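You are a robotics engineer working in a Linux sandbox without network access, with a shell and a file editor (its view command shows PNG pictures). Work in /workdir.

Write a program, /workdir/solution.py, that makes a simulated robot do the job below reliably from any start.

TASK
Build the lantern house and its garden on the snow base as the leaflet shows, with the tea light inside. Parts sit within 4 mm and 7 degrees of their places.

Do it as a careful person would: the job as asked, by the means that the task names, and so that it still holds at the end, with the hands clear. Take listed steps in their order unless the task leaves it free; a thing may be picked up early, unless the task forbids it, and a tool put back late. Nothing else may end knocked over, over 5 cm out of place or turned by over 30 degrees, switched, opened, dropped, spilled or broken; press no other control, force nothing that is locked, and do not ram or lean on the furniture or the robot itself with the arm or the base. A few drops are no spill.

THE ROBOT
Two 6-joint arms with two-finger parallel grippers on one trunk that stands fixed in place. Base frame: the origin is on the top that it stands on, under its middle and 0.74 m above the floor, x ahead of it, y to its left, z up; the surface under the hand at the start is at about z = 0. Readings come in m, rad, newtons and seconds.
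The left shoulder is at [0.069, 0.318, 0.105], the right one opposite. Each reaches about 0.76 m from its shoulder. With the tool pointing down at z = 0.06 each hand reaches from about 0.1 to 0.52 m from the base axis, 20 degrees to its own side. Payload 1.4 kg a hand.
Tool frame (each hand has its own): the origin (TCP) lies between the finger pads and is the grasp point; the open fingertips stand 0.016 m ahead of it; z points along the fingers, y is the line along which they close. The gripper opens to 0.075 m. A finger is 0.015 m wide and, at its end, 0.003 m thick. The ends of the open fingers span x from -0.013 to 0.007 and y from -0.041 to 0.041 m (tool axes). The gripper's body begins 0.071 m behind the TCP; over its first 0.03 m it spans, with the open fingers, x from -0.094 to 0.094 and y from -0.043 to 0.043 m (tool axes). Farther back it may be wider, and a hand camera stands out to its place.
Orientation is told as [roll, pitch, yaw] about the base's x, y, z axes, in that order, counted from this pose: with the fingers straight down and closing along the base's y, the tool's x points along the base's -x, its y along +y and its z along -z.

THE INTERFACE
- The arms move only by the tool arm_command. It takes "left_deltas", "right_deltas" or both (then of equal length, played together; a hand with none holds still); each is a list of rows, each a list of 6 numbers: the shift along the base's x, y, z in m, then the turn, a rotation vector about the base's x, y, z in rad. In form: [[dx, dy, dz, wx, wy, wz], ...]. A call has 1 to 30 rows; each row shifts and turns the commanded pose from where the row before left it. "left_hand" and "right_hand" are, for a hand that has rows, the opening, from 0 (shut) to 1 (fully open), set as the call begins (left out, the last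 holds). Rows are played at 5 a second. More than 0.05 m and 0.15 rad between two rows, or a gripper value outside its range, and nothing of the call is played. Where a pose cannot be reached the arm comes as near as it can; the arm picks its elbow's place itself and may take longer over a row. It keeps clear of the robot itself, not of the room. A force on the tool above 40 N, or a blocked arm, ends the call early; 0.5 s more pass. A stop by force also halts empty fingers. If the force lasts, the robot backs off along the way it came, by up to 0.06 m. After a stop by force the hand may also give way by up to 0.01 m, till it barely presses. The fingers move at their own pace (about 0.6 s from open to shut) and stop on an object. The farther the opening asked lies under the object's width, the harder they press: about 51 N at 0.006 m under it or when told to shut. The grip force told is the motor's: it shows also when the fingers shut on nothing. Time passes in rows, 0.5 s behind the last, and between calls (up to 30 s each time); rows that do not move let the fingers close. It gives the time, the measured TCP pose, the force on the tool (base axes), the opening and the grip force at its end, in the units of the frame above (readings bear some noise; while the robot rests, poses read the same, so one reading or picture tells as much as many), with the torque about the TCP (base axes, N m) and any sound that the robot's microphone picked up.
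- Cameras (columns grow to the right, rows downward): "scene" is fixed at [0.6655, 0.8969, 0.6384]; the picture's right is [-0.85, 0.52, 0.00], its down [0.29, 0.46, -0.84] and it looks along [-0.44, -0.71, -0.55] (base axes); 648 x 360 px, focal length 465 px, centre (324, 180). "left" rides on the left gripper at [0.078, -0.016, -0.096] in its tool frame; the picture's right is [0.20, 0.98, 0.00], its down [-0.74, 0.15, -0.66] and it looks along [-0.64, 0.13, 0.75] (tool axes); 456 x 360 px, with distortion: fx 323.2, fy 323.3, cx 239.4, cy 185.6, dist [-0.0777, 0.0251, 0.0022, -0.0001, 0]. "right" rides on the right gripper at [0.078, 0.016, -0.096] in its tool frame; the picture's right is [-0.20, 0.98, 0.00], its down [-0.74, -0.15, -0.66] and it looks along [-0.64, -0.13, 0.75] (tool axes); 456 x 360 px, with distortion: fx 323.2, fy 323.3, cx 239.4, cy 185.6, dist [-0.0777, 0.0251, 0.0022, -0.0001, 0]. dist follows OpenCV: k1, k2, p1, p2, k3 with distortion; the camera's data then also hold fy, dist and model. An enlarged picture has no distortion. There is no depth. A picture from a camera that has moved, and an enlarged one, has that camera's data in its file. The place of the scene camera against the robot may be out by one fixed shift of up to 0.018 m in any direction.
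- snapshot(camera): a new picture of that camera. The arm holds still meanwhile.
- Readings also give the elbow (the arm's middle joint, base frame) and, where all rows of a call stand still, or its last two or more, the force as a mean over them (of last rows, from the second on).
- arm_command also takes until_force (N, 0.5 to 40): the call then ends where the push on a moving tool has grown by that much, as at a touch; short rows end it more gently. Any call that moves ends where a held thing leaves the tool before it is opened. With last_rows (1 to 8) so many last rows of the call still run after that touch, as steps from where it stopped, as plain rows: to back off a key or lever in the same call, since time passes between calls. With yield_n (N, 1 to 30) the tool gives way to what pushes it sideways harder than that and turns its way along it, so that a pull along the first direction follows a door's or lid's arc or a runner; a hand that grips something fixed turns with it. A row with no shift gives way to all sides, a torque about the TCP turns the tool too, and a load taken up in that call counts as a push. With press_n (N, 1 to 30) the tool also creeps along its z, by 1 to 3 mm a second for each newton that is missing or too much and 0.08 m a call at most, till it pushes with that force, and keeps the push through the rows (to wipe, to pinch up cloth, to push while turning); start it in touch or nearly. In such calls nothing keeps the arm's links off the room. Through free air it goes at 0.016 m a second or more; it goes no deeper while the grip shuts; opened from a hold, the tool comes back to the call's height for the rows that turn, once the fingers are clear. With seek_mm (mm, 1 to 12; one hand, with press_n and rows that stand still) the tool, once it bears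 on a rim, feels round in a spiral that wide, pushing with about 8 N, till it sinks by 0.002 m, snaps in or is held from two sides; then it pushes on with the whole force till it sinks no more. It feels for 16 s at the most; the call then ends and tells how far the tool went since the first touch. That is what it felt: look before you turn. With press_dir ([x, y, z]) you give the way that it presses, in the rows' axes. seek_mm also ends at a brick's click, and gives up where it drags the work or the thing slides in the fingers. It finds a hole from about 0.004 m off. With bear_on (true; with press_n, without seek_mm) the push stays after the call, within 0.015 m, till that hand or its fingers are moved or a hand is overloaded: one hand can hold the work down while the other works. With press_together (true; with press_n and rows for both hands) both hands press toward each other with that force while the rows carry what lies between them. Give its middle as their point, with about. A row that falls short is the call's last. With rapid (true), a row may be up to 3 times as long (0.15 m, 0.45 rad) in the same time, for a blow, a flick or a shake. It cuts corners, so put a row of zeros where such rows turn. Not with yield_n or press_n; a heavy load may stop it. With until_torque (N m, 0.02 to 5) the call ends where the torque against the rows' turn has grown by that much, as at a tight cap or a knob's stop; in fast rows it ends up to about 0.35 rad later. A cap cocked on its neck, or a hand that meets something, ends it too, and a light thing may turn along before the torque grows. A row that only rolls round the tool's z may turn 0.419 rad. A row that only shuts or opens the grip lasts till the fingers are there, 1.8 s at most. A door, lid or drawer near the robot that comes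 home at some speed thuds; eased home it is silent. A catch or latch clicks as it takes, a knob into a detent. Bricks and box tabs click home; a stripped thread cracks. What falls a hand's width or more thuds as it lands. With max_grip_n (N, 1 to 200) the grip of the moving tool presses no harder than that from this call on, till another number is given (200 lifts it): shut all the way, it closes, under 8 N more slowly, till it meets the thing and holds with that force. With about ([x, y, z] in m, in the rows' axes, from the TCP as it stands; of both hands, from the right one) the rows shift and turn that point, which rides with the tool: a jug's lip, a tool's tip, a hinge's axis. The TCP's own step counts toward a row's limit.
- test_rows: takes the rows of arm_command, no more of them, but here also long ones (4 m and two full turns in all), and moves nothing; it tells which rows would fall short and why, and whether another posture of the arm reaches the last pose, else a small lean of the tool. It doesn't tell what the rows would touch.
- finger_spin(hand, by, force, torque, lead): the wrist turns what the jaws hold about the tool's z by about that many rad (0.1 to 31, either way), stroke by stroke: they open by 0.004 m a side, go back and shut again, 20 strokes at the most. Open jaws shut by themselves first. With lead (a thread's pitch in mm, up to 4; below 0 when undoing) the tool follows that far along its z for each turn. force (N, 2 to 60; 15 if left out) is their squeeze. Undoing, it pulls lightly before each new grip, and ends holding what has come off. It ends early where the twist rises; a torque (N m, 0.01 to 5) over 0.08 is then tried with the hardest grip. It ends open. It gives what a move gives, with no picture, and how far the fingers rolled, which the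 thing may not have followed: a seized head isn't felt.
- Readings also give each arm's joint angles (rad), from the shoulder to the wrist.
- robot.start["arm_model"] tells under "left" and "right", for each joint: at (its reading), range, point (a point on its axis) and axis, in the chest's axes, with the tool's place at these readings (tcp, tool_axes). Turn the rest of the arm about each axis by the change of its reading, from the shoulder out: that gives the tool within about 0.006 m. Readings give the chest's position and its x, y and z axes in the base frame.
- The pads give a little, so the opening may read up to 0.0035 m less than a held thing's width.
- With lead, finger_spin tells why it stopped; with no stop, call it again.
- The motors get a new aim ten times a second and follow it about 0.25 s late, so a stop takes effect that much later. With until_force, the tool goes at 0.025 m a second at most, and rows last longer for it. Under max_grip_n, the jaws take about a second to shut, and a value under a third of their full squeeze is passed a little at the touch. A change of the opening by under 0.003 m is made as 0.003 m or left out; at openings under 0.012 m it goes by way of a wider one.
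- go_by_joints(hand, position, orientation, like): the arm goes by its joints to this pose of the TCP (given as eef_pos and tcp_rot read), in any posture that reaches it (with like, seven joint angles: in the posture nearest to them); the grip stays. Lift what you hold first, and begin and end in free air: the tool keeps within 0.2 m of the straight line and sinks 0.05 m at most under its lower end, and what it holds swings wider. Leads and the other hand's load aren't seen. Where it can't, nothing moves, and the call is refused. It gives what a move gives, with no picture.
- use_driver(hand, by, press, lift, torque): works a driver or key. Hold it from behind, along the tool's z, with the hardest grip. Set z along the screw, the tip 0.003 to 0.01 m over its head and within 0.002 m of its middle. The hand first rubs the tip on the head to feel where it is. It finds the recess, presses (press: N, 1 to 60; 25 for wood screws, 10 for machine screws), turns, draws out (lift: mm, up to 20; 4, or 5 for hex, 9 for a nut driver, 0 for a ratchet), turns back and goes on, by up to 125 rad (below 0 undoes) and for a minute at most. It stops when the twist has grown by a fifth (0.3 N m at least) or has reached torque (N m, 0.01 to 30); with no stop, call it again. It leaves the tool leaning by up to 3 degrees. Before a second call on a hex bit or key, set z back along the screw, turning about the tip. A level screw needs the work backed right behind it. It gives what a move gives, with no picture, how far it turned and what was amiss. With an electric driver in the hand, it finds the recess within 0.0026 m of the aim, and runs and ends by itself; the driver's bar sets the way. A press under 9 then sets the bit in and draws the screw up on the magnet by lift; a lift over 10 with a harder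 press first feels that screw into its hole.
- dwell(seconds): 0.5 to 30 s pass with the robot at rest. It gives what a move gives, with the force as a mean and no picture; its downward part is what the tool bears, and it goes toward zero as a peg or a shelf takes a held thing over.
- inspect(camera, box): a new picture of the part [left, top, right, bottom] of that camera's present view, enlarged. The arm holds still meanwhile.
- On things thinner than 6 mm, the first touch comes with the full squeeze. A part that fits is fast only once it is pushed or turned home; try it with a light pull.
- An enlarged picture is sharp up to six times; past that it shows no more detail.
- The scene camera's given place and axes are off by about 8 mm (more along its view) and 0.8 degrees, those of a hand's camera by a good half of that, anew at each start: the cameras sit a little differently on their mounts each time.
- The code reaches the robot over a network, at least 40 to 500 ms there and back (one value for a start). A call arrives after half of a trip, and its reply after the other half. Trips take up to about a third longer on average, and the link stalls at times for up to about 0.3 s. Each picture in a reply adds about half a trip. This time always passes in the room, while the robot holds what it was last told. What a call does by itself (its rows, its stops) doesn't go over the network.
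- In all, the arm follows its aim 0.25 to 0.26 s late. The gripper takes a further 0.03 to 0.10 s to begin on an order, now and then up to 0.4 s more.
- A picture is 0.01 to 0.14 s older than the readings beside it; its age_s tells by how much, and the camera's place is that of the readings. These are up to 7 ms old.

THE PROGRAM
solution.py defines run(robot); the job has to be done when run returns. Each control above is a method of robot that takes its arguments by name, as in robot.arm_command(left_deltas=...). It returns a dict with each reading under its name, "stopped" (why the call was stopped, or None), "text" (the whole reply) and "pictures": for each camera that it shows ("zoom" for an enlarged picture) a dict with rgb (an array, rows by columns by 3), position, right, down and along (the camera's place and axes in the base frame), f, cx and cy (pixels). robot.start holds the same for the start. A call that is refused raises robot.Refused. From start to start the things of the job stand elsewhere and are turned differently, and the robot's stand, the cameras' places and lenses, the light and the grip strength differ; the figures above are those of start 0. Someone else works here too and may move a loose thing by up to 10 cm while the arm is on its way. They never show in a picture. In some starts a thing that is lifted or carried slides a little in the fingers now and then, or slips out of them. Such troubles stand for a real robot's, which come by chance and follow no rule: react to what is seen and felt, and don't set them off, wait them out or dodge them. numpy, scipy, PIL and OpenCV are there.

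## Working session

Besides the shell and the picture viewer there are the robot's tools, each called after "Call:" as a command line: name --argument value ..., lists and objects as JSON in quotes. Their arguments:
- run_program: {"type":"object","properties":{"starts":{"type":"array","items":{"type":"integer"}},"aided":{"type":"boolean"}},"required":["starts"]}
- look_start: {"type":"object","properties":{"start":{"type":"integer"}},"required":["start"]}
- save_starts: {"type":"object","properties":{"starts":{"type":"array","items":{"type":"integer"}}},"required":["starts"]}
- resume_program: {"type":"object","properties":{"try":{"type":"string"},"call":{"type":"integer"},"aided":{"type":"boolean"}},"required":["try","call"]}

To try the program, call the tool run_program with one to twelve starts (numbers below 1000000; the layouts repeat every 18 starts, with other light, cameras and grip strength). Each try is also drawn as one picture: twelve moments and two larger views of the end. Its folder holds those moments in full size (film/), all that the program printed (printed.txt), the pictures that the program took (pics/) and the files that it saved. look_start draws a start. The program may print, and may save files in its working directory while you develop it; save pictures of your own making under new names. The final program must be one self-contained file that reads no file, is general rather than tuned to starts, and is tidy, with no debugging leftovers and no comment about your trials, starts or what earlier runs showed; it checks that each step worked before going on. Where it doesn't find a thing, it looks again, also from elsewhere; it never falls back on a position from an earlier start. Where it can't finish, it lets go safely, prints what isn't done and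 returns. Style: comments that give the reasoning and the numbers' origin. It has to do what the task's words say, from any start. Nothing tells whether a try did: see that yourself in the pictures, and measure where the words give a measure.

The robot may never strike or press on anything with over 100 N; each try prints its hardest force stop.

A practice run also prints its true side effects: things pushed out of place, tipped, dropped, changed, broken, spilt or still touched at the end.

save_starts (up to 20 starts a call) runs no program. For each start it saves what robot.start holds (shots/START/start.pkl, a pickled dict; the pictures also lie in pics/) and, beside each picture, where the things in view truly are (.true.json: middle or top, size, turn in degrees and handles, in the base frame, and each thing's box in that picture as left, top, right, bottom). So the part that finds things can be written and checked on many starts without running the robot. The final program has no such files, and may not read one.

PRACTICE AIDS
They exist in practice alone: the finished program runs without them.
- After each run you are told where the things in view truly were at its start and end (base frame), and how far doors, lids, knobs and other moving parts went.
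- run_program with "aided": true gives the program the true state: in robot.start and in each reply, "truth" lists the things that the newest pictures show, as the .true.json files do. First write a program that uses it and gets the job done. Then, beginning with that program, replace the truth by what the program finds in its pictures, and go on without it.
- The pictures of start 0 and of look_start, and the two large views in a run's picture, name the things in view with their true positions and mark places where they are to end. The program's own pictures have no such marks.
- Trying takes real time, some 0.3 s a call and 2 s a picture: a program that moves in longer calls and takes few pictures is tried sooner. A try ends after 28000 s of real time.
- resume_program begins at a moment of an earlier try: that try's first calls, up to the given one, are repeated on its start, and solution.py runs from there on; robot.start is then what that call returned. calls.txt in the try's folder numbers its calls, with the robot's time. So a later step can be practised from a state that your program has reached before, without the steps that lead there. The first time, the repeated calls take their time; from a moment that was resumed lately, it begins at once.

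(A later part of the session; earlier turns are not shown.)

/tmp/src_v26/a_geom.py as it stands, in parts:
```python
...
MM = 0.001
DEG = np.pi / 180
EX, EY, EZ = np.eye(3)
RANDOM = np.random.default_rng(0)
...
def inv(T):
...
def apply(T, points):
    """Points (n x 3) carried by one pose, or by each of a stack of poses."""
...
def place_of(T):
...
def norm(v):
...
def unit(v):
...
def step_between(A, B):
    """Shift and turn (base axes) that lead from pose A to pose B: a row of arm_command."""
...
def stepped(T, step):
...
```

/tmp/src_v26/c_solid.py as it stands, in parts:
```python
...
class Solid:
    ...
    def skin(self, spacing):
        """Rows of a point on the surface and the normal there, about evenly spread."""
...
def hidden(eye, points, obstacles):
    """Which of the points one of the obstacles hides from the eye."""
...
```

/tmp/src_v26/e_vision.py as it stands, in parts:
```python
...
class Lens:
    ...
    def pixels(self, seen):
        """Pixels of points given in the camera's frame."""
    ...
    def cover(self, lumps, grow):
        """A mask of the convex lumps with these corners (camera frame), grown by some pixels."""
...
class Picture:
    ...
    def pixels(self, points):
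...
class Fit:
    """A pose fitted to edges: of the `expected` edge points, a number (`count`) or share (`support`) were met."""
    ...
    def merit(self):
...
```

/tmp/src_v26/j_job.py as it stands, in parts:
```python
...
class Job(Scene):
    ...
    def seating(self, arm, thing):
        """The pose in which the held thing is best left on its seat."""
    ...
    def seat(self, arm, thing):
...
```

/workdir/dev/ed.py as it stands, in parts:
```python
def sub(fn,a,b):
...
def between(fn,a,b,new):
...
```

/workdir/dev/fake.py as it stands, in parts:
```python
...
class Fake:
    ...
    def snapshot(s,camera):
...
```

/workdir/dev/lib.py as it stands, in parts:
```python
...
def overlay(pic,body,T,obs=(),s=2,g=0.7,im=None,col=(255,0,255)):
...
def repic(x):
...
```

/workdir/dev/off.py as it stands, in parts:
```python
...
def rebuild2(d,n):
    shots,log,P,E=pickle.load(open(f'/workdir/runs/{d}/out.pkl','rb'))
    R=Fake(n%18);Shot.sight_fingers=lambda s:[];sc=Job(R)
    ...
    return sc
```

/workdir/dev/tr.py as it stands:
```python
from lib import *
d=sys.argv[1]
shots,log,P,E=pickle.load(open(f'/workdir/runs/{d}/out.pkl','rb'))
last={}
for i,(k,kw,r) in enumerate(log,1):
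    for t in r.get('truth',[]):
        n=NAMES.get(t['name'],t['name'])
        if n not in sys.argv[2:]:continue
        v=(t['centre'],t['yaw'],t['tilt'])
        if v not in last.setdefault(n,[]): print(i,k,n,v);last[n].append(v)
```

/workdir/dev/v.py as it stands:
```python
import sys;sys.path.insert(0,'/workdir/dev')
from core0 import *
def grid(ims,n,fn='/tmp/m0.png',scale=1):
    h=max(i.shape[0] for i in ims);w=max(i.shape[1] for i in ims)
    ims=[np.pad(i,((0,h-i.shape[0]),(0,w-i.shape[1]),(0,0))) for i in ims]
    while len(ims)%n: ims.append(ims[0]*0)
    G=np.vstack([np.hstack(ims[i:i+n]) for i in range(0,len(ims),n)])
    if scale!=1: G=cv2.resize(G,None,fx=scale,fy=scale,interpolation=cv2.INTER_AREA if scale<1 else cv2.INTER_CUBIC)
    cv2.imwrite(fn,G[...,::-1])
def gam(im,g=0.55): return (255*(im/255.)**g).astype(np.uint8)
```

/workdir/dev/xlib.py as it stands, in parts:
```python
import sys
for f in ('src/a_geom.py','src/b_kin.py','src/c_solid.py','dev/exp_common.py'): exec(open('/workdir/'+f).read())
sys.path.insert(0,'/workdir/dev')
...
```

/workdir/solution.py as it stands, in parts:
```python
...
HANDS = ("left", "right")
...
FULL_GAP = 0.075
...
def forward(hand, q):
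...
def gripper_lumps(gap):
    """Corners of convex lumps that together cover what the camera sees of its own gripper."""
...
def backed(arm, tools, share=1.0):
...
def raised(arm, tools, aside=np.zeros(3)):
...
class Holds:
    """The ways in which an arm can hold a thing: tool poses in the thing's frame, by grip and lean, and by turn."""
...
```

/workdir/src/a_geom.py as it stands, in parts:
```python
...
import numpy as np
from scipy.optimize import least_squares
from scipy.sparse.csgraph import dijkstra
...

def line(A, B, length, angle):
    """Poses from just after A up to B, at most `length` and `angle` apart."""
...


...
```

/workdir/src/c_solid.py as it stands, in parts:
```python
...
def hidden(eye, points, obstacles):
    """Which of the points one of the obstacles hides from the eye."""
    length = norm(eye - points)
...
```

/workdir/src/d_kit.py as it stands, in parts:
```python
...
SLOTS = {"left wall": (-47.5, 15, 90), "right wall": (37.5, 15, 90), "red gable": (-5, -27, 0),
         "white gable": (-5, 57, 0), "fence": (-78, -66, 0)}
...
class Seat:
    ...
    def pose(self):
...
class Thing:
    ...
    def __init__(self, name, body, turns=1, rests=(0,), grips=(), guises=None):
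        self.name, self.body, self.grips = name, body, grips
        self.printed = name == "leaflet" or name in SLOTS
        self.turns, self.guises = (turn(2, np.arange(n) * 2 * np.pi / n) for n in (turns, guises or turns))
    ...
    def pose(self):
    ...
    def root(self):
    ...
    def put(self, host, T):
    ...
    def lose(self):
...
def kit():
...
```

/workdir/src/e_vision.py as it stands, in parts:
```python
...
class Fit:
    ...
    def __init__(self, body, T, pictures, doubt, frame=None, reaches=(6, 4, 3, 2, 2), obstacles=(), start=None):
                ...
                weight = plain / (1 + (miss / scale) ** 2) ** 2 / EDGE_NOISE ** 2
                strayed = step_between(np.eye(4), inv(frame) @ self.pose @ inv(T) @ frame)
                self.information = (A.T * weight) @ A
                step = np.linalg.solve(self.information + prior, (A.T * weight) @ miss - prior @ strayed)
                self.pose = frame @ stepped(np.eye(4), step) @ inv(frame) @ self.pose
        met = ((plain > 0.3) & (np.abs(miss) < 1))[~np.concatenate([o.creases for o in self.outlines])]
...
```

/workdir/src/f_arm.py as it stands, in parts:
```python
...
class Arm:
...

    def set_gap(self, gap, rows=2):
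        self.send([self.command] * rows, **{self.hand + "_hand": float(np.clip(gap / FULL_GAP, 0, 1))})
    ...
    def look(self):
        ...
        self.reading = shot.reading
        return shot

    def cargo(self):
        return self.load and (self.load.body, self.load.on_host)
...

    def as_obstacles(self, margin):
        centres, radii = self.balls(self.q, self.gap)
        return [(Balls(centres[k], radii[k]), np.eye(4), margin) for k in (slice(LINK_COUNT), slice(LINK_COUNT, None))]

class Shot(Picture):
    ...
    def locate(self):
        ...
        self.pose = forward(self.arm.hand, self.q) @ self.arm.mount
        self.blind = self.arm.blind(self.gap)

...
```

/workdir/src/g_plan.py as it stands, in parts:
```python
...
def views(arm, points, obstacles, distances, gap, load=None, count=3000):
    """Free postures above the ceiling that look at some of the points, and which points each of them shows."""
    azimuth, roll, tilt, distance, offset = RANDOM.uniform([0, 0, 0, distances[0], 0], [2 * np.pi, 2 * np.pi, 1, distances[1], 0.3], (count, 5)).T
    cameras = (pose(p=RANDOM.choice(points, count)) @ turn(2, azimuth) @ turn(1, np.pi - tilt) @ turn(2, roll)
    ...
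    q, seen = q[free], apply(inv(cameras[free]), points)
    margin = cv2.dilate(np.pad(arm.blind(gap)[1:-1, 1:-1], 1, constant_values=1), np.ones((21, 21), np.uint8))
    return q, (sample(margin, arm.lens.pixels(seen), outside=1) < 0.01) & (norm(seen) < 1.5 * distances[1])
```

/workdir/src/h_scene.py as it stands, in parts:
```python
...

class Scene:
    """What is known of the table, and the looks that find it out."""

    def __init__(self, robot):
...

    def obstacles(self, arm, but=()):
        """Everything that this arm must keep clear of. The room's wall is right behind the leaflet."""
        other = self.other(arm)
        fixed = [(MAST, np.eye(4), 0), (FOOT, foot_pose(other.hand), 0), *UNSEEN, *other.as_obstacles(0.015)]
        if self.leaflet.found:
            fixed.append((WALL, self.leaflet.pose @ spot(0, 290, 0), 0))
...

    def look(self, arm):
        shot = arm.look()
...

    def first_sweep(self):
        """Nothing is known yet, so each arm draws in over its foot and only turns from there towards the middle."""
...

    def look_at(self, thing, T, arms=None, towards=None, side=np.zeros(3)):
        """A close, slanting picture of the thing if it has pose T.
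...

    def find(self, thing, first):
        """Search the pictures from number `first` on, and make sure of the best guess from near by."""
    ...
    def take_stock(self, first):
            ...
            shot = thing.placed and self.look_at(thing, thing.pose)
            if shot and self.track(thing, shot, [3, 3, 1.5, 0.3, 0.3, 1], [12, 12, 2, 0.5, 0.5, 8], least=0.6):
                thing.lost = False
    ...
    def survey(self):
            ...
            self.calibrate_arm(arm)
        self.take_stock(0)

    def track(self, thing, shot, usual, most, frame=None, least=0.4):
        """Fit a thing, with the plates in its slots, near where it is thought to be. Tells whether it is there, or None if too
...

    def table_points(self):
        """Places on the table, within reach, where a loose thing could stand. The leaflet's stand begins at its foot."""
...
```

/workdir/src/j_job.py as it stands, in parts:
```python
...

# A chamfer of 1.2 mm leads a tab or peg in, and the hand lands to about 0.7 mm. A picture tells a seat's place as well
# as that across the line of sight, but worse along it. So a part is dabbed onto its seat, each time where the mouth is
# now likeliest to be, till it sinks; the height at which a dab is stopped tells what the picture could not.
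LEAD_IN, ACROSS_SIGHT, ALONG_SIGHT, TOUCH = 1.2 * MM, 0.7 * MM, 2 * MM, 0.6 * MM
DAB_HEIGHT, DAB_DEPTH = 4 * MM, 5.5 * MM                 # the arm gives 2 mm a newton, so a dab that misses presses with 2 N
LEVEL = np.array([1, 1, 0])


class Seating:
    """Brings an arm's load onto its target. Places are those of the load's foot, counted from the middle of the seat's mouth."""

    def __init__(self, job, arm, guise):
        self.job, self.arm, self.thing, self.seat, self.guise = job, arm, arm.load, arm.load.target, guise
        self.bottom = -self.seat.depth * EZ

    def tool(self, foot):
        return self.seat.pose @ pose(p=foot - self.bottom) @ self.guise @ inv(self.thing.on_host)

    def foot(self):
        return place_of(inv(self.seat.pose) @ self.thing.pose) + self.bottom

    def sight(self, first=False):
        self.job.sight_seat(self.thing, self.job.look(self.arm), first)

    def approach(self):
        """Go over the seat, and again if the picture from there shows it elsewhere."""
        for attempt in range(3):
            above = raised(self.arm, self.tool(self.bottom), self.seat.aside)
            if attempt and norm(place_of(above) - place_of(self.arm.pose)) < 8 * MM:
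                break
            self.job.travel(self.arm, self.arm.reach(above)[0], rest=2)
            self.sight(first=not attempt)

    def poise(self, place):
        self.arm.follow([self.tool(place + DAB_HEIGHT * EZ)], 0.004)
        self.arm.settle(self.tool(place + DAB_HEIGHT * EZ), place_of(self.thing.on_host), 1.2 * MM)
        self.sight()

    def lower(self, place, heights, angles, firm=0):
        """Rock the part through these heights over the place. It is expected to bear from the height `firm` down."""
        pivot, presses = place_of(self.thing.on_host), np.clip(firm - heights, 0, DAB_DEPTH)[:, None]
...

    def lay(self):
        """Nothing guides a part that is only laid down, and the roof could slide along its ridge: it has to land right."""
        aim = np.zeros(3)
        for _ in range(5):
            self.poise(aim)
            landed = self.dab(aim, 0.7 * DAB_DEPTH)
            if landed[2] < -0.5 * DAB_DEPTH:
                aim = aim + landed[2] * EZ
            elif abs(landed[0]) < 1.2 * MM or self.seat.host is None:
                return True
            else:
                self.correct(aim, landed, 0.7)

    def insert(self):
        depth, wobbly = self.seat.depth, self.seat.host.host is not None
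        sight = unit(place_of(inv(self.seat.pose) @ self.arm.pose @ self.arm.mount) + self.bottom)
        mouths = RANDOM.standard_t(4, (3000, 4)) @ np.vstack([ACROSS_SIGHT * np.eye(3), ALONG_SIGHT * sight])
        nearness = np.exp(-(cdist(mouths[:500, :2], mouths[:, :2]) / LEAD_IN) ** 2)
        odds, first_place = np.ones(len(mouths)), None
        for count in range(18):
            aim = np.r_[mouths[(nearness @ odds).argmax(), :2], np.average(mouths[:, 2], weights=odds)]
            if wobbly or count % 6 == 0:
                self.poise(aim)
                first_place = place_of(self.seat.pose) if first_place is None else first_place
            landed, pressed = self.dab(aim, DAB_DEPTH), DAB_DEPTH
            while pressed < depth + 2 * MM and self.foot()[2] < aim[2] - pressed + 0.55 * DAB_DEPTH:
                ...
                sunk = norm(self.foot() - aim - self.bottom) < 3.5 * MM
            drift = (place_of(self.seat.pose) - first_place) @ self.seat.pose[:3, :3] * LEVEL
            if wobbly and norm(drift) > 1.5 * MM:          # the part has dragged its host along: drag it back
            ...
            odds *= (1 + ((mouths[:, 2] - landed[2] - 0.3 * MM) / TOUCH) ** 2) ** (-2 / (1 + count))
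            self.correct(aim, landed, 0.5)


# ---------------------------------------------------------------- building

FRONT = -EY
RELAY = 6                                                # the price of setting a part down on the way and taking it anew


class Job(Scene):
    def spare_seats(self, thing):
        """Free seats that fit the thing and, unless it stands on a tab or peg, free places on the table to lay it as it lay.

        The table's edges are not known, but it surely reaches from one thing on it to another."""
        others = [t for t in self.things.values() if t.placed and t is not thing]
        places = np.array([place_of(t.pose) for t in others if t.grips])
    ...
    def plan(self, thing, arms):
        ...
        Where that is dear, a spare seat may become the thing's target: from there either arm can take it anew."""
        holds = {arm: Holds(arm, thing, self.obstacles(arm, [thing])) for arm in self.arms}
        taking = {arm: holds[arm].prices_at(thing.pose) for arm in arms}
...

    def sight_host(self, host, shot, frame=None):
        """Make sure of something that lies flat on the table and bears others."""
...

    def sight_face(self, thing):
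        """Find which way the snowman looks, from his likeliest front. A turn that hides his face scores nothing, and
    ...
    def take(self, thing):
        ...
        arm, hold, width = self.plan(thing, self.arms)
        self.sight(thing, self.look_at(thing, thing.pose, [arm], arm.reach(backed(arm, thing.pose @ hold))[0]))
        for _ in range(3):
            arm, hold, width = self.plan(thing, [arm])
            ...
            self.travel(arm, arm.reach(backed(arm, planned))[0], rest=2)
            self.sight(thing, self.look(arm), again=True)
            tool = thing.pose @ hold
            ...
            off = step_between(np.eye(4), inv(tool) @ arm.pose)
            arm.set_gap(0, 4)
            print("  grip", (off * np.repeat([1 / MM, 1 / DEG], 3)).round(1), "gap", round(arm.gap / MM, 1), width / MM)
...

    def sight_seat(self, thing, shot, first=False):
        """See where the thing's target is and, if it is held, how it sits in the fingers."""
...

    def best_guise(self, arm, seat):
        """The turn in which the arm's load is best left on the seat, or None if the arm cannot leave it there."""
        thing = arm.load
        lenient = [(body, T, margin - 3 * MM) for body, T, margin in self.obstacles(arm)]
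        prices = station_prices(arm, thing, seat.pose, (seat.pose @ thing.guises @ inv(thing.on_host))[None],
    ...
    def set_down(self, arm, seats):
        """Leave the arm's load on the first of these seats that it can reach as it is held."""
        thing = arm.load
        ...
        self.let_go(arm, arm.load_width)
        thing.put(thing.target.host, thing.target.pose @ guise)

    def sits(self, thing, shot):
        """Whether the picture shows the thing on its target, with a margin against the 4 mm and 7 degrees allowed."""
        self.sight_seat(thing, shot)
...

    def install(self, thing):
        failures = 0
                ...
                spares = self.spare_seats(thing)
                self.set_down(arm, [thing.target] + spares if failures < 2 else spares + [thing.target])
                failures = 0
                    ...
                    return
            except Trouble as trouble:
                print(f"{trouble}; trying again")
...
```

```bash
cd /workdir/dev; python tr.py 029_start21 wall "side wall" | head -30; python - <<'E'
import pickle
shots,log,P,E=pickle.load(open('/workdir/runs/029_start21/out.pkl','rb'))
calls=[i for i,x in enumerate(log,1) if x[0]=='snapshot']
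print([ (c,s[6][0]) for c,s in zip(calls,shots) if 102<c<192])
for c in calls:
    if 102<c<192: print(c,[(t['centre'],t['tilt']) for t in log[c-1][2].get('truth',[]) if t['name']=='side wall'])
E
ls ../runs/007_start14/pics/*zoom*.json | head -2 | while read x; do cat $x | tr -d ' \n'; python -c "
from PIL import Image;print(Image.open('${x%.json}.png').size)"; done
```

```text
1 arm_command side wall ([0.297, 0.267, 0.043], -74.0, 0)
1 arm_command side wall ([0.35, 0.282, 0.043], -74.0, 0)
87 arm_command side wall ([0.298, 0.268, 0.043], -75.0, 0)
87 arm_command side wall ([0.351, 0.283, 0.043], -74.0, 0)
88 arm_command side wall ([0.298, 0.267, 0.069], -75.0, 0)
89 arm_command side wall ([0.315, 0.085, 0.079], -180.0, 0)
91 arm_command side wall ([0.314, 0.085, 0.063], -180.0, 0)
92 arm_command side wall ([0.312, 0.086, 0.059], -180.0, 0)
93 arm_command side wall ([0.313, 0.086, 0.06], -180.0, 0)
95 arm_command side wall ([0.315, 0.087, 0.053], 180.0, 1)
96 arm_command side wall ([0.315, 0.087, 0.047], 180.0, 0)
97 arm_command side wall ([0.315, 0.087, 0.047], 180.0, 1)
100 arm_command side wall ([0.315, 0.088, 0.047], 180.0, 0)
114 arm_command side wall ([0.351, 0.283, 0.067], -74.0, 0)
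115 arm_command side wall ([0.318, 0.001, 0.071], 1.0, 2)
117 arm_command side wall ([0.315, 0.003, 0.056], 0.0, 1)
118 arm_command side wall ([0.315, 0.003, 0.053], 0.0, 1)
119 arm_command side wall ([0.315, 0.003, 0.051], 0.0, 0)
120 arm_command side wall ([0.317, 0.003, 0.057], 0.0, 1)
121 arm_command side wall ([0.317, 0.002, 0.056], 0.0, 1)
123 arm_command side wall ([0.317, 0.002, 0.056], -1.0, 1)
124 arm_command side wall ([0.315, 0.003, 0.051], 0.0, 1)
125 arm_command side wall ([0.315, 0.003, 0.047], 0.0, 1)
129 arm_command side wall ([0.315, 0.002, 0.047], 0.0, 1)
130 arm_command side wall ([0.315, 0.002, 0.047], 0.0, 0)
142 arm_command side wall ([0.315, 0.002, 0.073], 0.0, 1)
143 arm_command side wall ([0.315, 0.002, 0.074], 1.0, 2)
145 arm_command side wall ([0.318, 0.004, 0.057], -1.0, 1)
146 arm_command side wall ([0.317, 0.003, 0.057], -2.0, 2)
147 arm_command side wall ([0.317, 0.002, 0.056], -2.0, 2)
[(104, 'r'), (107, 'l'), (110, 'l'), (116, 'l'), (122, 'l'), (127, 'l'), (131, 'l'), (133, 'l'), (135, 'l'), (138, 'l'), (144, 'l'), (148, 'l'), (158, 'l'), (170, 'l'), (179, 'l'), (182, 'l'), (186, 'l'), (190, 'l')]
104 [([0.315, 0.087, 0.047], 0), ([0.351, 0.283, 0.043], 0)]
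107 [([0.315, 0.087, 0.047], 0), ([0.351, 0.283, 0.043], 0)]
110 [([0.315, 0.087, 0.047], 0), ([0.351, 0.283, 0.043], 0)]
116 [([0.315, 0.087, 0.047], 0), ([0.318, 0.001, 0.071], 2)]
122 [([0.315, 0.088, 0.047], 0), ([0.317, 0.002, 0.056], 1)]
127 [([0.315, 0.088, 0.047], 0), ([0.315, 0.003, 0.047], 1)]
131 [([0.315, 0.088, 0.047], 0), ([0.315, 0.002, 0.047], 0)]
133 [([0.315, 0.088, 0.047], 0), ([0.315, 0.002, 0.047], 0)]
135 [([0.315, 0.088, 0.047], 0), ([0.315, 0.002, 0.047], 0)]
138 [([0.315, 0.088, 0.047], 0), ([0.315, 0.002, 0.047], 0)]
144 [([0.315, 0.088, 0.047], 0), ([0.315, 0.002, 0.074], 2)]
148 [([0.315, 0.088, 0.047], 0), ([0.317, 0.002, 0.056], 2)]
158 [([0.315, 0.088, 0.047], 0), ([0.317, 0.002, 0.059], 2)]
170 [([0.315, 0.088, 0.047], 0), ([0.315, 0.003, 0.059], 2)]
179 [([0.315, 0.088, 0.047], 0), ([0.317, 0.002, 0.073], 2)]
182 [([0.315, 0.088, 0.047], 0), ([0.318, 0.002, 0.056], 2)]
186 [([0.315, 0.088, 0.047], 0), ([0.314, 0.003, 0.048], 2)]
190 [([0.315, 0.088, 0.047], 0), ([0.315, 0.002, 0.047], 1)]
{"position":[0.2602,0.2367,0.1137],"right":[0.5308,0.6913,-0.4902],"down":[0.2623,0.416,0.8707],"along":[0.8059,-0.5908,0.0395],"f":547.7,"cx":237.5,"cy":326.6,"age_s":0.09}(456, 360)
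{"position":[0.286,-0.0563,0.2016],"right":[-0.8069,0.4113,-0.424],"down":[-0.1791,0.5137,0.8391],"along":[0.563,0.7529,-0.3408],"f":558.4,"cx":216.7,"cy":332.9,"age_s":0.078}(456, 360)
```

```bash
cd /workdir/dev; cat > sh2.py <<'E'
from lib import *
# sh2.py run call... : shots at 2x with fits, with occlusion
d=sys.argv[1];shots,log,P,E=pickle.load(open(f'/workdir/runs/{d}/out.pkl','rb'));K=kit();ims=[]
calls=[i for i,x in enumerate(log,1) if x[0] in('snapshot','inspect')]
for c in sys.argv[2:]:
    x=shots[calls.index(int(c))];p=repic(x);im=cv2.resize(gam(p.rgb,0.75),None,fx=1.5,fy=1.5,interpolation=cv2.INTER_CUBIC)
    last={n:T for n,T,s in x[10]}
    for n,T in last.items(): overlay(p,K[n].body,T,[(K[m].body,U,0) for m,U in last.items() if m!=n],s=1.5,im=im,col=(255,0,255) if n!='base' else (0,0,255))
    cv2.putText(im,c,(4,16),0,0.5,(255,255,0),1);ims.append(im)
grid(ims,2)
E
python sh2.py 029_start21 116 131 133 144
```

```text
(no output)
```

View /tmp/m0.png

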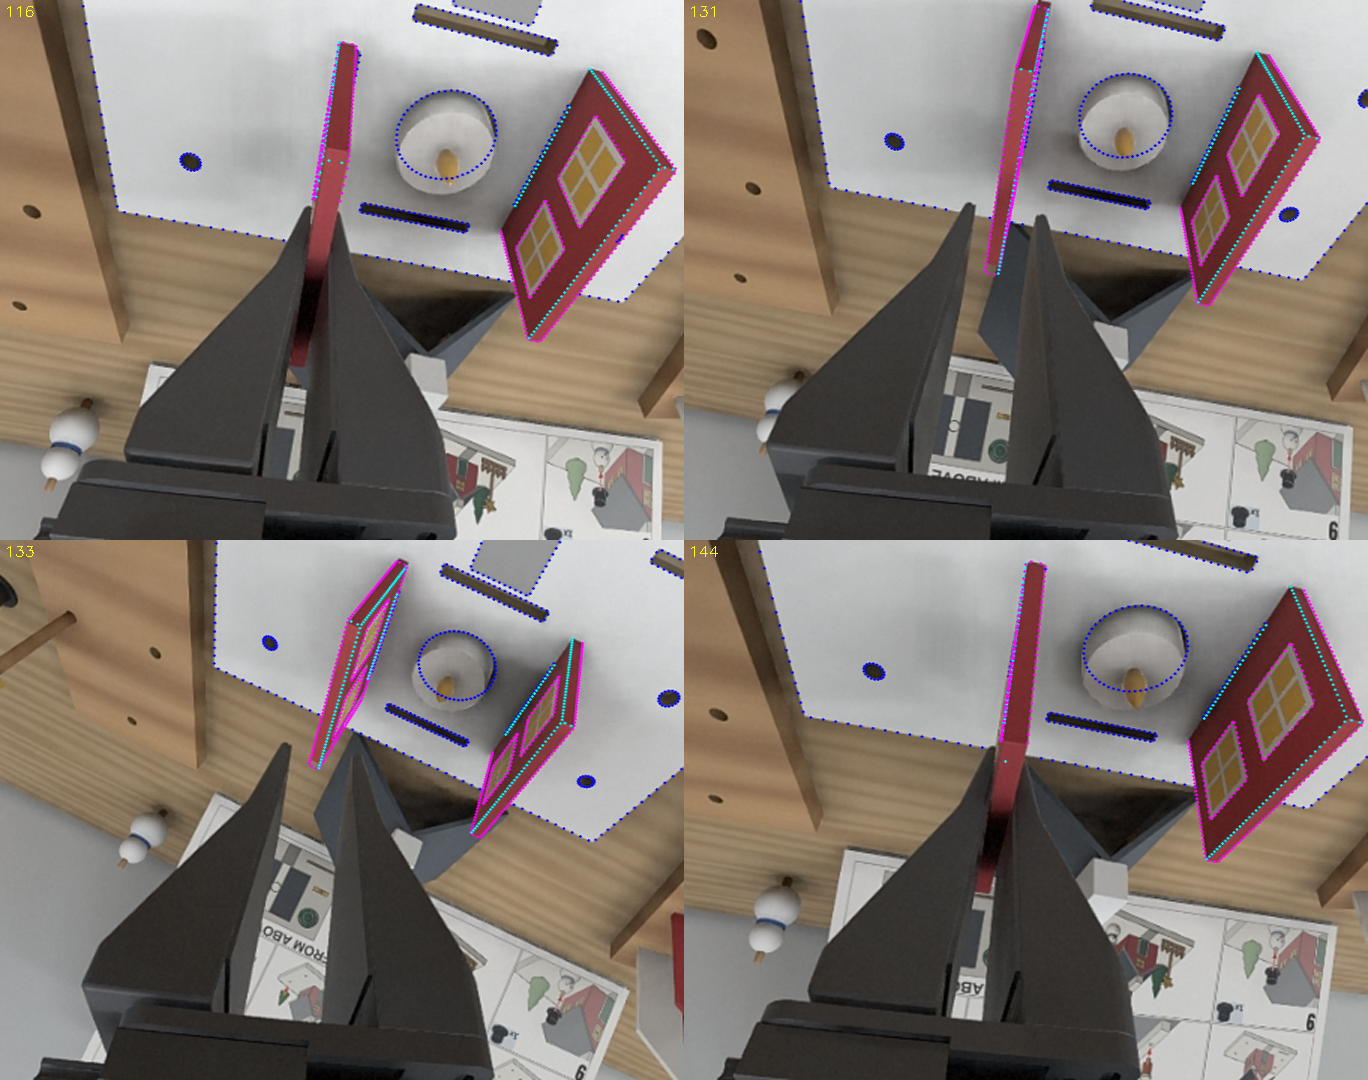

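```bash
cd /workdir; cp -r src /tmp/src_v29; cd dev; cat t7.py; cat > /tmp/p1.py <<'E'
import sys;sys.path.insert(0,'/workdir/dev')
from ed import *
# ---- arm: zoom, grip force, obstacles in a given posture
between('f_arm.py','    def set_gap(self, gap, rows=2):','    def cargo(self):','''    def set_gap(self, gap, rows=2, **options):
        self.send([self.command] * rows, **{self.hand + "_hand": float(np.clip(gap / FULL_GAP, 0, 1))}, **options)

    def blind(self, gap, lens):
        """The pixels that the gripper covers."""
        return lens.cover([apply(inv(self.mount), lump) for lump in gripper_lumps(gap)], round(lens.focal[0] / 160))

    def look(self, middle=None, radius=None):
        """A picture. If what lies within a radius about a place would fill less than half of it, that part enlarged."""
        size, half = self.lens.size, np.inf
        if radius:
            seen = apply(inv(self.pose @ self.mount), middle[None])[0]
            half = max(self.lens.focal[1] * radius / seen[2], size[1] / 12)
        if half < size[1] / 3:
            centre = np.clip(self.lens.pixels(seen), half, size - half)
            box = np.r_[centre - half, centre + half].astype(int).tolist()
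            shot = Shot(self, self.robot.inspect(camera=self.hand, box=box)["pictures"]["zoom"])
        else:
            shot = Shot(self, self.robot.snapshot(camera=self.hand)["pictures"][self.hand])
        self.reading = shot.reading
        return shot

''')
sub('f_arm.py','''    def as_obstacles(self, margin):
        centres, radii = self.balls(self.q, self.gap)
''','''    def as_obstacles(self, margin, q=None):
        centres, radii = self.balls(self.q if q is None else q, self.gap)
''')
sub('f_arm.py','self.blind = self.arm.blind(self.gap)','self.blind = self.arm.blind(self.gap, self.lens)')
sub('g_plan.py','arm.blind(gap)[1:-1, 1:-1]','arm.blind(gap, arm.lens)[1:-1, 1:-1]')
sub('g_plan.py','[2 * np.pi, 2 * np.pi, 1, distances[1], 0.3]','[2 * np.pi, 2 * np.pi, 1.15, distances[1], 0.35]')
sub('d_kit.py','''        self.printed = name''','''        self.squeeze = 15 if name == "tea light" else 40  # newtons; its shell is thin plastic, and all else is wood
        self.printed = name''')
# ---- scene
sub('h_scene.py','''    def obstacles(self, arm, but=()):
        """Everything that this arm must keep clear of. The room's wall is right behind the leaflet."""
        other = self.other(arm)
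        fixed = [(MAST, np.eye(4), 0), (FOOT, foot_pose(other.hand), 0), *UNSEEN, *other.as_obstacles(0.015)]
''','''    def obstacles(self, arm, but=(), alone=False):
        """Everything that this arm must keep clear of; `alone`, once the other is parked.

        The room's wall is right behind the leaflet."""
        other = self.other(arm)
        fixed = [(MAST, np.eye(4), 0), (FOOT, foot_pose(other.hand), 0), *UNSEEN,
                 *other.as_obstacles(0.015, self.parking[other] if alone else None)]
''')
between('h_scene.py','    def look(self, arm):','    def first_sweep(self):','''    def look(self, arm, *window):
        shot = arm.look(*window)
        fixed = [(MAST, np.eye(4))] + [(FOOT, foot_pose(hand)) for hand in HANDS]
        lumps = [apply(T, lump) for body, T in fixed for lump in body.lumps]
        shot.robot_lumps = lumps + arm.lumps() + self.other(arm).lumps()
        self.shots.append(shot)
        return shot

    def go_to_any(self, arm, postures):
        """Go to the first of these postures that the arm can get to, and tell whether there was one."""
        for q in postures[:3]:
            rows = route(arm, arm.q, q, self.obstacles(arm), arm.gap, arm.cargo())
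            if rows is not None:
                arm.play(rows, rest=2)
                return True

    def look_from(self, arm, postures, *window):
        self.park(self.other(arm))
        return self.go_to_any(arm, postures) and self.look(arm, *window)

''')
between('h_scene.py','    def look_at(self, thing, T,','    def find(self, thing, first):','''    def viewpoints(self, arm, thing, T, distances, obstacles, screens=()):
        """Postures that look at the thing if it has pose T, the share of it that each shows, and the lines to the cameras."""
        points = apply(T, thing.body.skin[::len(thing.body.skin) // 40 + 1, 0])
        q, shown = (x[:200] for x in views(arm, points, obstacles, distances, arm.gap, arm.cargo(), count=15000))
        eyes = place_of(forward(arm.hand, q) @ arm.mount)
        screens = [*screens, (MAST, np.eye(4), 0), *self.bodies([thing, *self.borne(thing), arm.load])]
        covered = hidden(np.repeat(eyes, len(points), 0), np.tile(points, (len(eyes), 1)), screens)
        return q, (shown & ~covered.reshape(shown.shape)).mean(1), eyes - points.mean(0)

    def look_at(self, thing, T, arm=None, towards=None, side=np.zeros(3)):
        """A slanting picture of the thing if it has pose T, from near by or else enlarged.

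        If it may be, it is taken by the given arm, not far from its posture `towards`, and from the thing's given side."""
        near = np.array([0.17, 0.27]) + 1.3 * thing.body.radius
        for arms, distances in (([arm] if arm else self.arms, near), (self.arms, (near[0], 0.7))):
            options = []
            for each in arms:
                q, shown, lines = self.viewpoints(each, thing, T, distances, self.obstacles(each, alone=True))
                way = norm((q - (towards if each is arm else each.q)) * JOINT_LEVER)
                prices = (way + 2 * np.abs(unit(lines)[:, 2] - 0.8) - 2 * shown - 2 * unit(lines) @ T[:3, :3] @ side
                          + norm(lines) + bool(each.load))
                options += [(price, each, posture) for price, posture in zip(prices[shown > 0.4], q[shown > 0.4])]
            for _, each, posture in sorted(options, key=lambda option: option[0])[:4]:
                shot = self.look_from(each, [posture], apply(T, thing.body.middle[None])[0], thing.body.radius + 0.08)
                if shot:
                    return shot

''')
sub('h_scene.py','self.track(thing, shot, [3, 3, 1.5, 0.3, 0.3, 1], [12, 12, 2, 0.5, 0.5, 8], least=0.6)','self.track(thing, shot, FLAT, least=0.6)')
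sub('h_scene.py','''        self.take_stock(0)
''','''        self.leaflet.pose = self.search(self.leaflet, self.shots)[0]
        self.take_stock(0)
''')
between('h_scene.py','    def track(self, thing, shot,','    def table_points(self):','''    def fit(self, thing, shot, doubts, frame=None, least=0.4, rider=None):
        """Fit a thing near where it is thought to be, along with the plates in its slots and another rider, if given.

        Gives False if it is not there, and None if too little of it is in view to say. It is off by about the first of the
        doubts unless a later one clearly explains the picture better; they hold about its foot unless a frame is given."""
        frame = pose(p=place_of(thing.pose)) if frame is None else frame
        riders = [t for t in self.borne(thing) if t.name in SLOTS or t is rider]
        body, screens = self.whole(thing, riders), self.bodies([thing, *riders]) + self.other(shot.arm).as_obstacles(0)
        best = None
        for doubt, count in zip(np.array(doubts) * np.repeat([MM, DEG], 3), (3, 9, 9)):
            starts = [thing.pose, *moved(thing.pose, doubt * RANDOM.normal(size=(count, 6)), frame)]
            fit = max((Fit(body, thing.pose, [shot], doubt, frame, (8, 6, 4, 3, 2), screens, T) for T in starts), key=Fit.merit)
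            if best is None or fit.merit() > 1.2 * best.merit():
                best, wide = fit, best is not None
            if best.support > 0.7 or best.expected < 20:
                break
        fit = best
        d = step_between(np.eye(4), inv(frame) @ fit.pose @ inv(thing.pose) @ frame)
        print("   track", shot.arm.hand[0], thing.name, "WIDE" * wide, round(fit.support, 2), fit.count, (d[:3] / MM).round(1), (d[3:] / DEG).round(1))
        shot.fits = getattr(shot, "fits", []) + [(t.name, inv(shot.pose) @ fit.pose @ T, fit.support) for t, T in {thing: np.eye(4), **self.borne(thing)}.items() if t is thing or t in riders]
        # A sliver of something big says little: a shadow's edge can pass for its own.
        return None if best.expected < max(30, 500 * thing.body.radius) else best.support > least and best

    def track(self, thing, shot, *args, **options):
        """Move the thing to where the picture shows it."""
        fit = self.fit(thing, shot, *args, **options)
        if fit:
            thing.pose = fit.pose
        return fit

    def anchor(self, thing, shot, *args, **options):
        """Move the picture's camera till it shows the thing where that is thought to be."""
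        fit = self.fit(thing, shot, *args, **options)
        if fit:
            shot.pose = thing.pose @ inv(fit.pose) @ shot.pose
        return fit

''')
sub('h_scene.py','''

class Scene:''','''
# Doubts: how far something usually is, and at worst, from where it is thought (mm along, then degrees about, x, y and z).
# They are the misses that the arms' fitted errors leave, and the play of the parts.
FLAT = [3, 3, 1.5, 0.3, 0.3, 0.7], [10, 10, 2, 0.4, 0.4, 4]                      # a board that lies on the table
OTHER_ARM = [4, 4, 3, 0.5, 0.5, 0.7], [10, 10, 6, 1, 1, 2]                       # the same, seen by the other arm
LOOSE = [3, 3, 1.5, 0.7, 0.7, 3], [6, 6, 2, 4, 4, 10]                            # a part that is to be taken
JUST_SEEN = [1.5, 1.5, 1, 0.5, 0.5, 1], LOOSE[1]
SEATED = [1.5, 1.5, 1, 0.7, 0.7, 0.7], [3, 3, 4, 4, 4, 4]                        # a part against the base
SIDELONG = [3, 3, 3, 2, 2, 1], [6, 6, 6, 8, 8, 4]                                # a part that one camera has seen
SLID = [4, 1, 4, 2, 7, 2], [9, 1, 9, 2, 25, 2]                                   # a part in the fingers, in the tool's axes
JUST_TAKEN = [1.5, 0.5, 1.5, 1.5, 0.6, 0.5], *SLID
HELD = [0.4, 0.3, 0.4, 0.3, 0.3, 0.3], *SLID


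class Scene:''')
sub('a_geom.py','''def line(A, B,''','''def moved(T, step, frame):
    """The pose after a step along and about the axes of another frame."""
    return frame @ stepped(np.eye(4), step) @ inv(frame) @ T


def step_in(frame, A, B):
    """The step along and about the frame's axes that moves pose A to B."""
    return step_between(np.eye(4), inv(frame) @ B @ inv(A) @ frame)


def line(A, B,''')
sub('e_vision.py','''                strayed = step_between(np.eye(4), inv(frame) @ self.pose @ inv(T) @ frame)
''','')
sub('e_vision.py','prior @ strayed)','prior @ step_in(frame, T, self.pose))')
sub('e_vision.py','self.pose = frame @ stepped(np.eye(4), step) @ inv(frame) @ self.pose','self.pose = moved(self.pose, step, frame)')
sub('c_solid.py','"""Which of the points one of the obstacles hides from the eye."""','"""Which of the points one of the obstacles hides from the eye, or each from its own."""')
sub('a_geom.py','from scipy.optimize','from scipy.linalg import block_diag\nfrom scipy.optimize')
# ---- seating
between('j_job.py','# A chamfer of 1.2 mm leads','    def poise(self, place):','''# A chamfer of 1.2 mm leads a tab or peg in, and the hand lands to about 0.7 mm. A picture tells a seat's place as well
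# as that across the line of sight, but worse along it, so the other arm watches from the side. Then the part is dabbed
# onto its seat, each time where the mouth is now likeliest to be, till it sinks.
LEAD_IN, TOUCH = 1.2 * MM, 0.6 * MM
DAB_HEIGHT, DAB_DEPTH = 4 * MM, 5.5 * MM                 # the arm gives 2 mm a newton, so a dab that misses presses with 2 N
LEVEL = np.array([1, 1, 0])


def spread_about(axis, along, across):
    """A covariance with one standard deviation along the axis and another across it."""
    return across ** 2 * np.eye(3) + (along ** 2 - across ** 2) * np.outer(unit(axis), unit(axis))


class Seating:
    """Brings an arm's load onto its target. Places are those of the load's foot, counted from the middle of the seat's mouth."""

    def __init__(self, job, arm, guise):
        self.job, self.arm, self.thing, self.seat, self.guise = job, arm, arm.load, arm.load.target, guise
        self.bottom = -self.seat.depth * EZ
        self.watcher, self.spread = None, None

    def tool(self, foot):
        return self.seat.pose @ pose(p=foot - self.bottom) @ self.guise @ inv(self.thing.on_host)

    def foot(self):
        return place_of(inv(self.seat.pose) @ self.thing.pose) + self.bottom

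    def post_watcher(self):
        """Send the other arm where it sees much of the part at a slant, best along the fingers' closing line."""
        job, thing, other = self.job, self.thing, self.job.other(self.arm)
        poised = self.tool(DAB_HEIGHT * EZ)
        q, shown, lines = job.viewpoints(other, thing, poised @ thing.on_host, (0.25, 0.75), job.obstacles(other) + self.arm.as_obstacles(0.07),
                                         self.arm.as_obstacles(0, self.arm.reach(poised)[0]))
        own = unit(place_of(poised @ self.arm.mount) - place_of(self.seat.pose))
        prices = norm(lines) - 3 * shown - np.abs(unit(lines) @ poised[:3, 1]) + 2 * (unit(lines) @ own) ** 2
        if job.go_to_any(other, q[np.argsort(prices)]):
            self.watcher = other
            k = prices.argmin();print("  watch", len(q), shown[k].round(2), norm(lines[k]).round(2), (unit(lines[k]) @ poised[:3, :3]).round(2), (unit(lines[k]) @ own).round(2))

    def sight(self, doubts=HELD):
        """See where the part is against its seat, and how well that is known. Tells whether any camera saw it."""
        job, thing, host = self.job, self.thing, self.seat.host
        held, mouth = thing.host is self.arm, pose(p=place_of(self.seat.pose))
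        shot = job.look(self.arm)
        side = self.watcher and job.look(self.watcher, apply(thing.pose, thing.body.middle[None] / 2)[0], 0.05 + 0.6 * thing.body.radius)
        own_host = host and job.track(host.root, shot, FLAT, mouth, rider=host)
        side_host = side and job.anchor(host.root, side, OTHER_ARM, mouth, rider=host)
        if not (own_host or side_host) and False in (own_host, side_host):
            host.root.lose()
            raise Trouble(f"the {host.root.name} is not where it was")
        if host and host.host:
            own_host = job.track(host, shot, SEATED)
            side_host = side and job.anchor(host, side, SEATED)
        own = job.track(thing, shot, doubts, self.arm.pose if held else None)
        foot = pose(p=place_of(thing.pose))
        blur = (3 * MM, 0.6 * MM) if own and own_host else (3.5 * MM, 3.5 * MM)
        spread = block_diag(spread_about(place_of(shot.pose) - place_of(foot), *blur), spread_about(self.arm.pose[:3, 1], 2.5 * DEG, 1 * DEG))
        fit = side_host and job.fit(thing, side, SIDELONG)
        if fit:
            line = place_of(side.pose) - place_of(foot)
            noise = block_diag(spread_about(line, 5 * MM, 0.5 * MM), spread_about(line, 0.4 * DEG, 2.5 * DEG))
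            gain = spread @ np.linalg.inv(spread + noise + np.linalg.inv(fit.information + np.eye(6)))
            step, spread = gain @ step_in(foot, thing.pose, fit.pose), spread - gain @ spread
            print("   fused", (step * np.repeat([1 / MM, 1 / DEG], 3)).round(1), (np.sqrt(np.linalg.eigvalsh(spread[:3, :3])) / MM).round(1))
            if held:                                         # the fingers have it; it is the arm that is not quite where thought
                host.root.pose, step[:3] = pose(p=-step[:3]) @ host.root.pose, 0
            thing.pose = moved(thing.pose, step, foot)
        self.spread = self.seat.pose[:3, :3].T @ spread[:3, :3] @ self.seat.pose[:3, :3]
        job.robot.compare(self)
        return bool(own or fit)

    def approach(self):
        """Go over the seat, and again if the pictures from there show it elsewhere."""
        self.job.park(self.job.other(self.arm))
        for attempt in range(3):
            above = raised(self.arm, self.tool(self.bottom), self.seat.aside)
            if attempt and norm(place_of(above) - place_of(self.arm.pose)) < 8 * MM:
                break
            self.job.travel(self.arm, self.arm.reach(above)[0], rest=2)
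            if self.seat.host and not attempt:
                self.post_watcher()
            self.sight(HELD if attempt else JUST_TAKEN)

''')
between('j_job.py','    def lay(self):','            landed, pressed = self.dab(aim, DAB_DEPTH), DAB_DEPTH','''    def lay(self):
        """Nothing guides a part that is only laid down, and the roof could slide along its ridge: it has to land right."""
        aim = np.zeros(3)
        for _ in range(6):
            self.poise(aim)
            landed = self.dab(aim, 0.7 * DAB_DEPTH)
            if landed[2] < aim[2] - 0.5 * DAB_DEPTH:
                aim[2] = landed[2]
            elif self.seat.host is None or self.sight() and norm(self.foot() * [1, 0.5, 0.5]) < 1.5 * MM:
                return True
            else:
                self.correct(aim, landed, 0.7)

    def insert(self):
        """The height at which a dab is stopped tells where along a line of sight the mouth is."""
        depth, wobbly = self.seat.depth, self.seat.host.host is not None
        self.poise(np.zeros(3))
        mouths = RANDOM.standard_t(4, (3000, 3)) @ np.linalg.cholesky(self.spread + TOUCH ** 2 * np.eye(3)).T
        nearness = np.exp(-(cdist(mouths[:500, :2], mouths[:, :2]) / LEAD_IN) ** 2)
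        odds, first_place = np.ones(len(mouths)), place_of(self.seat.pose)
        for count in range(18):
            aim = np.r_[mouths[(nearness @ odds).argmax(), :2], np.average(mouths[:, 2], weights=odds)]
            if count and (wobbly or count % 6 == 0):
                self.poise(aim)
''')
# drift is measured against the base, which the side view may shift
sub('j_job.py','odds, first_place = np.ones(len(mouths)), place_of(self.seat.pose)','odds, first_place = np.ones(len(mouths)), place_of(self.seat.host.on_host @ self.seat.on_host)')
sub('j_job.py','drift = (place_of(self.seat.pose) - first_place) @ self.seat.pose[:3, :3] * LEVEL','''on_base = self.seat.host.on_host @ self.seat.on_host
            drift = (place_of(on_base) - first_place) @ on_base[:3, :3] * LEVEL''')
sub('j_job.py','''            self.correct(aim, landed, 0.5)
''','''            self.correct(aim, landed, 0.5)

    def sits(self):
        """Whether the part, once let go, is on its seat, with a margin against the 4 mm and 7 degrees allowed."""
        seen, miss = self.sight(SEATED), self.thing.miss(self.seat)
        print("   sits", seen, (miss * np.repeat([1 / MM, 1 / DEG], 3)).round(1))
        if not seen or norm(miss[:3]) > 3 * MM or norm(miss[3:5]) > 4.5 * DEG:
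            return False
        if self.thing.has_face and self.seat is self.thing.home:
            self.job.sight_face(self.thing)
            if abs(self.thing.miss(self.seat)[5]) > 4 * DEG:
                return False
        self.thing.on_host = self.seat.on_host @ (np.eye(4) if self.seat is self.thing.home else self.guise)
        return True
''')
# ---- job
sub('j_job.py','Holds(arm, thing, self.obstacles(arm, [thing]))','Holds(arm, thing, self.obstacles(arm, [thing], alone=True))')
sub('j_job.py','for body, T, margin in self.obstacles(arm)]','for body, T, margin in self.obstacles(arm, alone=True)]')
between('j_job.py','    def sight_host(self, host, shot','    def sight_face(self, thing):','''    def sight(self, thing, shot, doubts=LOOSE):
        """Make sure of a thing that is to be taken and, at first sight, of the board that it stands in."""
        if not shot:
            raise Trouble(f"there is no view of the {thing.name}")
        if thing.host and doubts is LOOSE and self.track(thing.root, shot, FLAT) is False:
            thing.root.lose()
            raise Trouble(f"the {thing.root.name} is not where it was")
        if not self.track(thing, shot, doubts):
            thing.lose()
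            raise Trouble(f"the {thing.name} is not where it was")

''')
sub('j_job.py','''                break
        return shot
''','''                break
''')
sub('j_job.py','''thing.pose, [arm], arm.reach(backed(arm, thing.pose @ hold))[0]))
''','''thing.pose, arm, arm.reach(backed(arm, thing.pose @ hold))[0]))
        self.park(self.other(arm))
''')
sub('j_job.py','self.look(arm), again=True)','self.look(arm), JUST_SEEN)')
sub('j_job.py','arm.set_gap(0, 4)','arm.set_gap(0, 6, max_grip_n=thing.squeeze)')
between('j_job.py','    def sight_seat(self, thing, shot','    def best_guise(','')
between('j_job.py','''        thing.put(thing.target.host, thing.target.pose @ guise)
''','    def install(self, thing):','''        thing.put(thing.target.host, thing.target.pose @ guise)
        return seating.sits()

''')
sub('j_job.py','''"""Leave the arm's load on the first of these seats that it can reach as it is held."""''','''"""Leave the arm's load on the first of these seats that it can reach as it is held. Tells whether it sits there."""''')
between('j_job.py','''                self.set_down(arm, [thing.target] + spares''','            except Trouble as trouble:','''                if self.set_down(arm, [thing.target] + spares if failures < 2 else spares + [thing.target]) and thing.at_home:
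                    return
                failures = 0
''')
E
python /tmp/p1.py && ./build.sh && python -m pyflakes ../solution.py 2>&1 | head
```

```text
from off import *
def true_scene(n):
    sc,P=rebuild(n);K=sc.things
    for k,(c,yaw,tilt) in P.items():
        t=K[k]
        if k in('base','leaflet'):continue
        if k=='roof':yaw+=np.pi/2
        T=standing(c[0],c[1],0,yaw)
        if tilt>45: T=T@turn(2,np.pi/2)@t.rests[1];T=pose(p=(c-apply(T,(t.body.middle*[0,0,1])[None])[0])*[1,1,0])@T
        t.host=None;t.pose=T@shift(z=0.0065*(k in SLOTS or k=='star'))
    if not K['rack'].found:K['rack'].pose=K['right wall'].pose@spot(0,5,-6.5)
    return sc
if __name__=='__main__':
  for n in [int(x) for x in sys.argv[1:]] or range(18):
    sc=true_scene(n);sc.__class__=Job;out=[];t0=time.time();import io,contextlib
    for t in sc.things.values():
        if not t.grips:continue
        t.rest=t.rests[np.abs(tilt_of(t.rests)-tilt_of(t.pose)).argmin()]
        f=io.StringIO()
        with contextlib.redirect_stdout(f):
            try: sc.plan(t,sc.arms)
            except Trouble: print('plan NONE 99')
        w=f.getvalue().split()
        if float(w[2])>4.5: out.append(t.name+':'+' '.join(w[1:])+(' table' if t.target.host is None else '')+';')
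        t.put(t.home.host,t.home.pose)
    print(n,*out,round(time.time()-t0))
2029 solution.py
python3.13: No module named pyflakes
```

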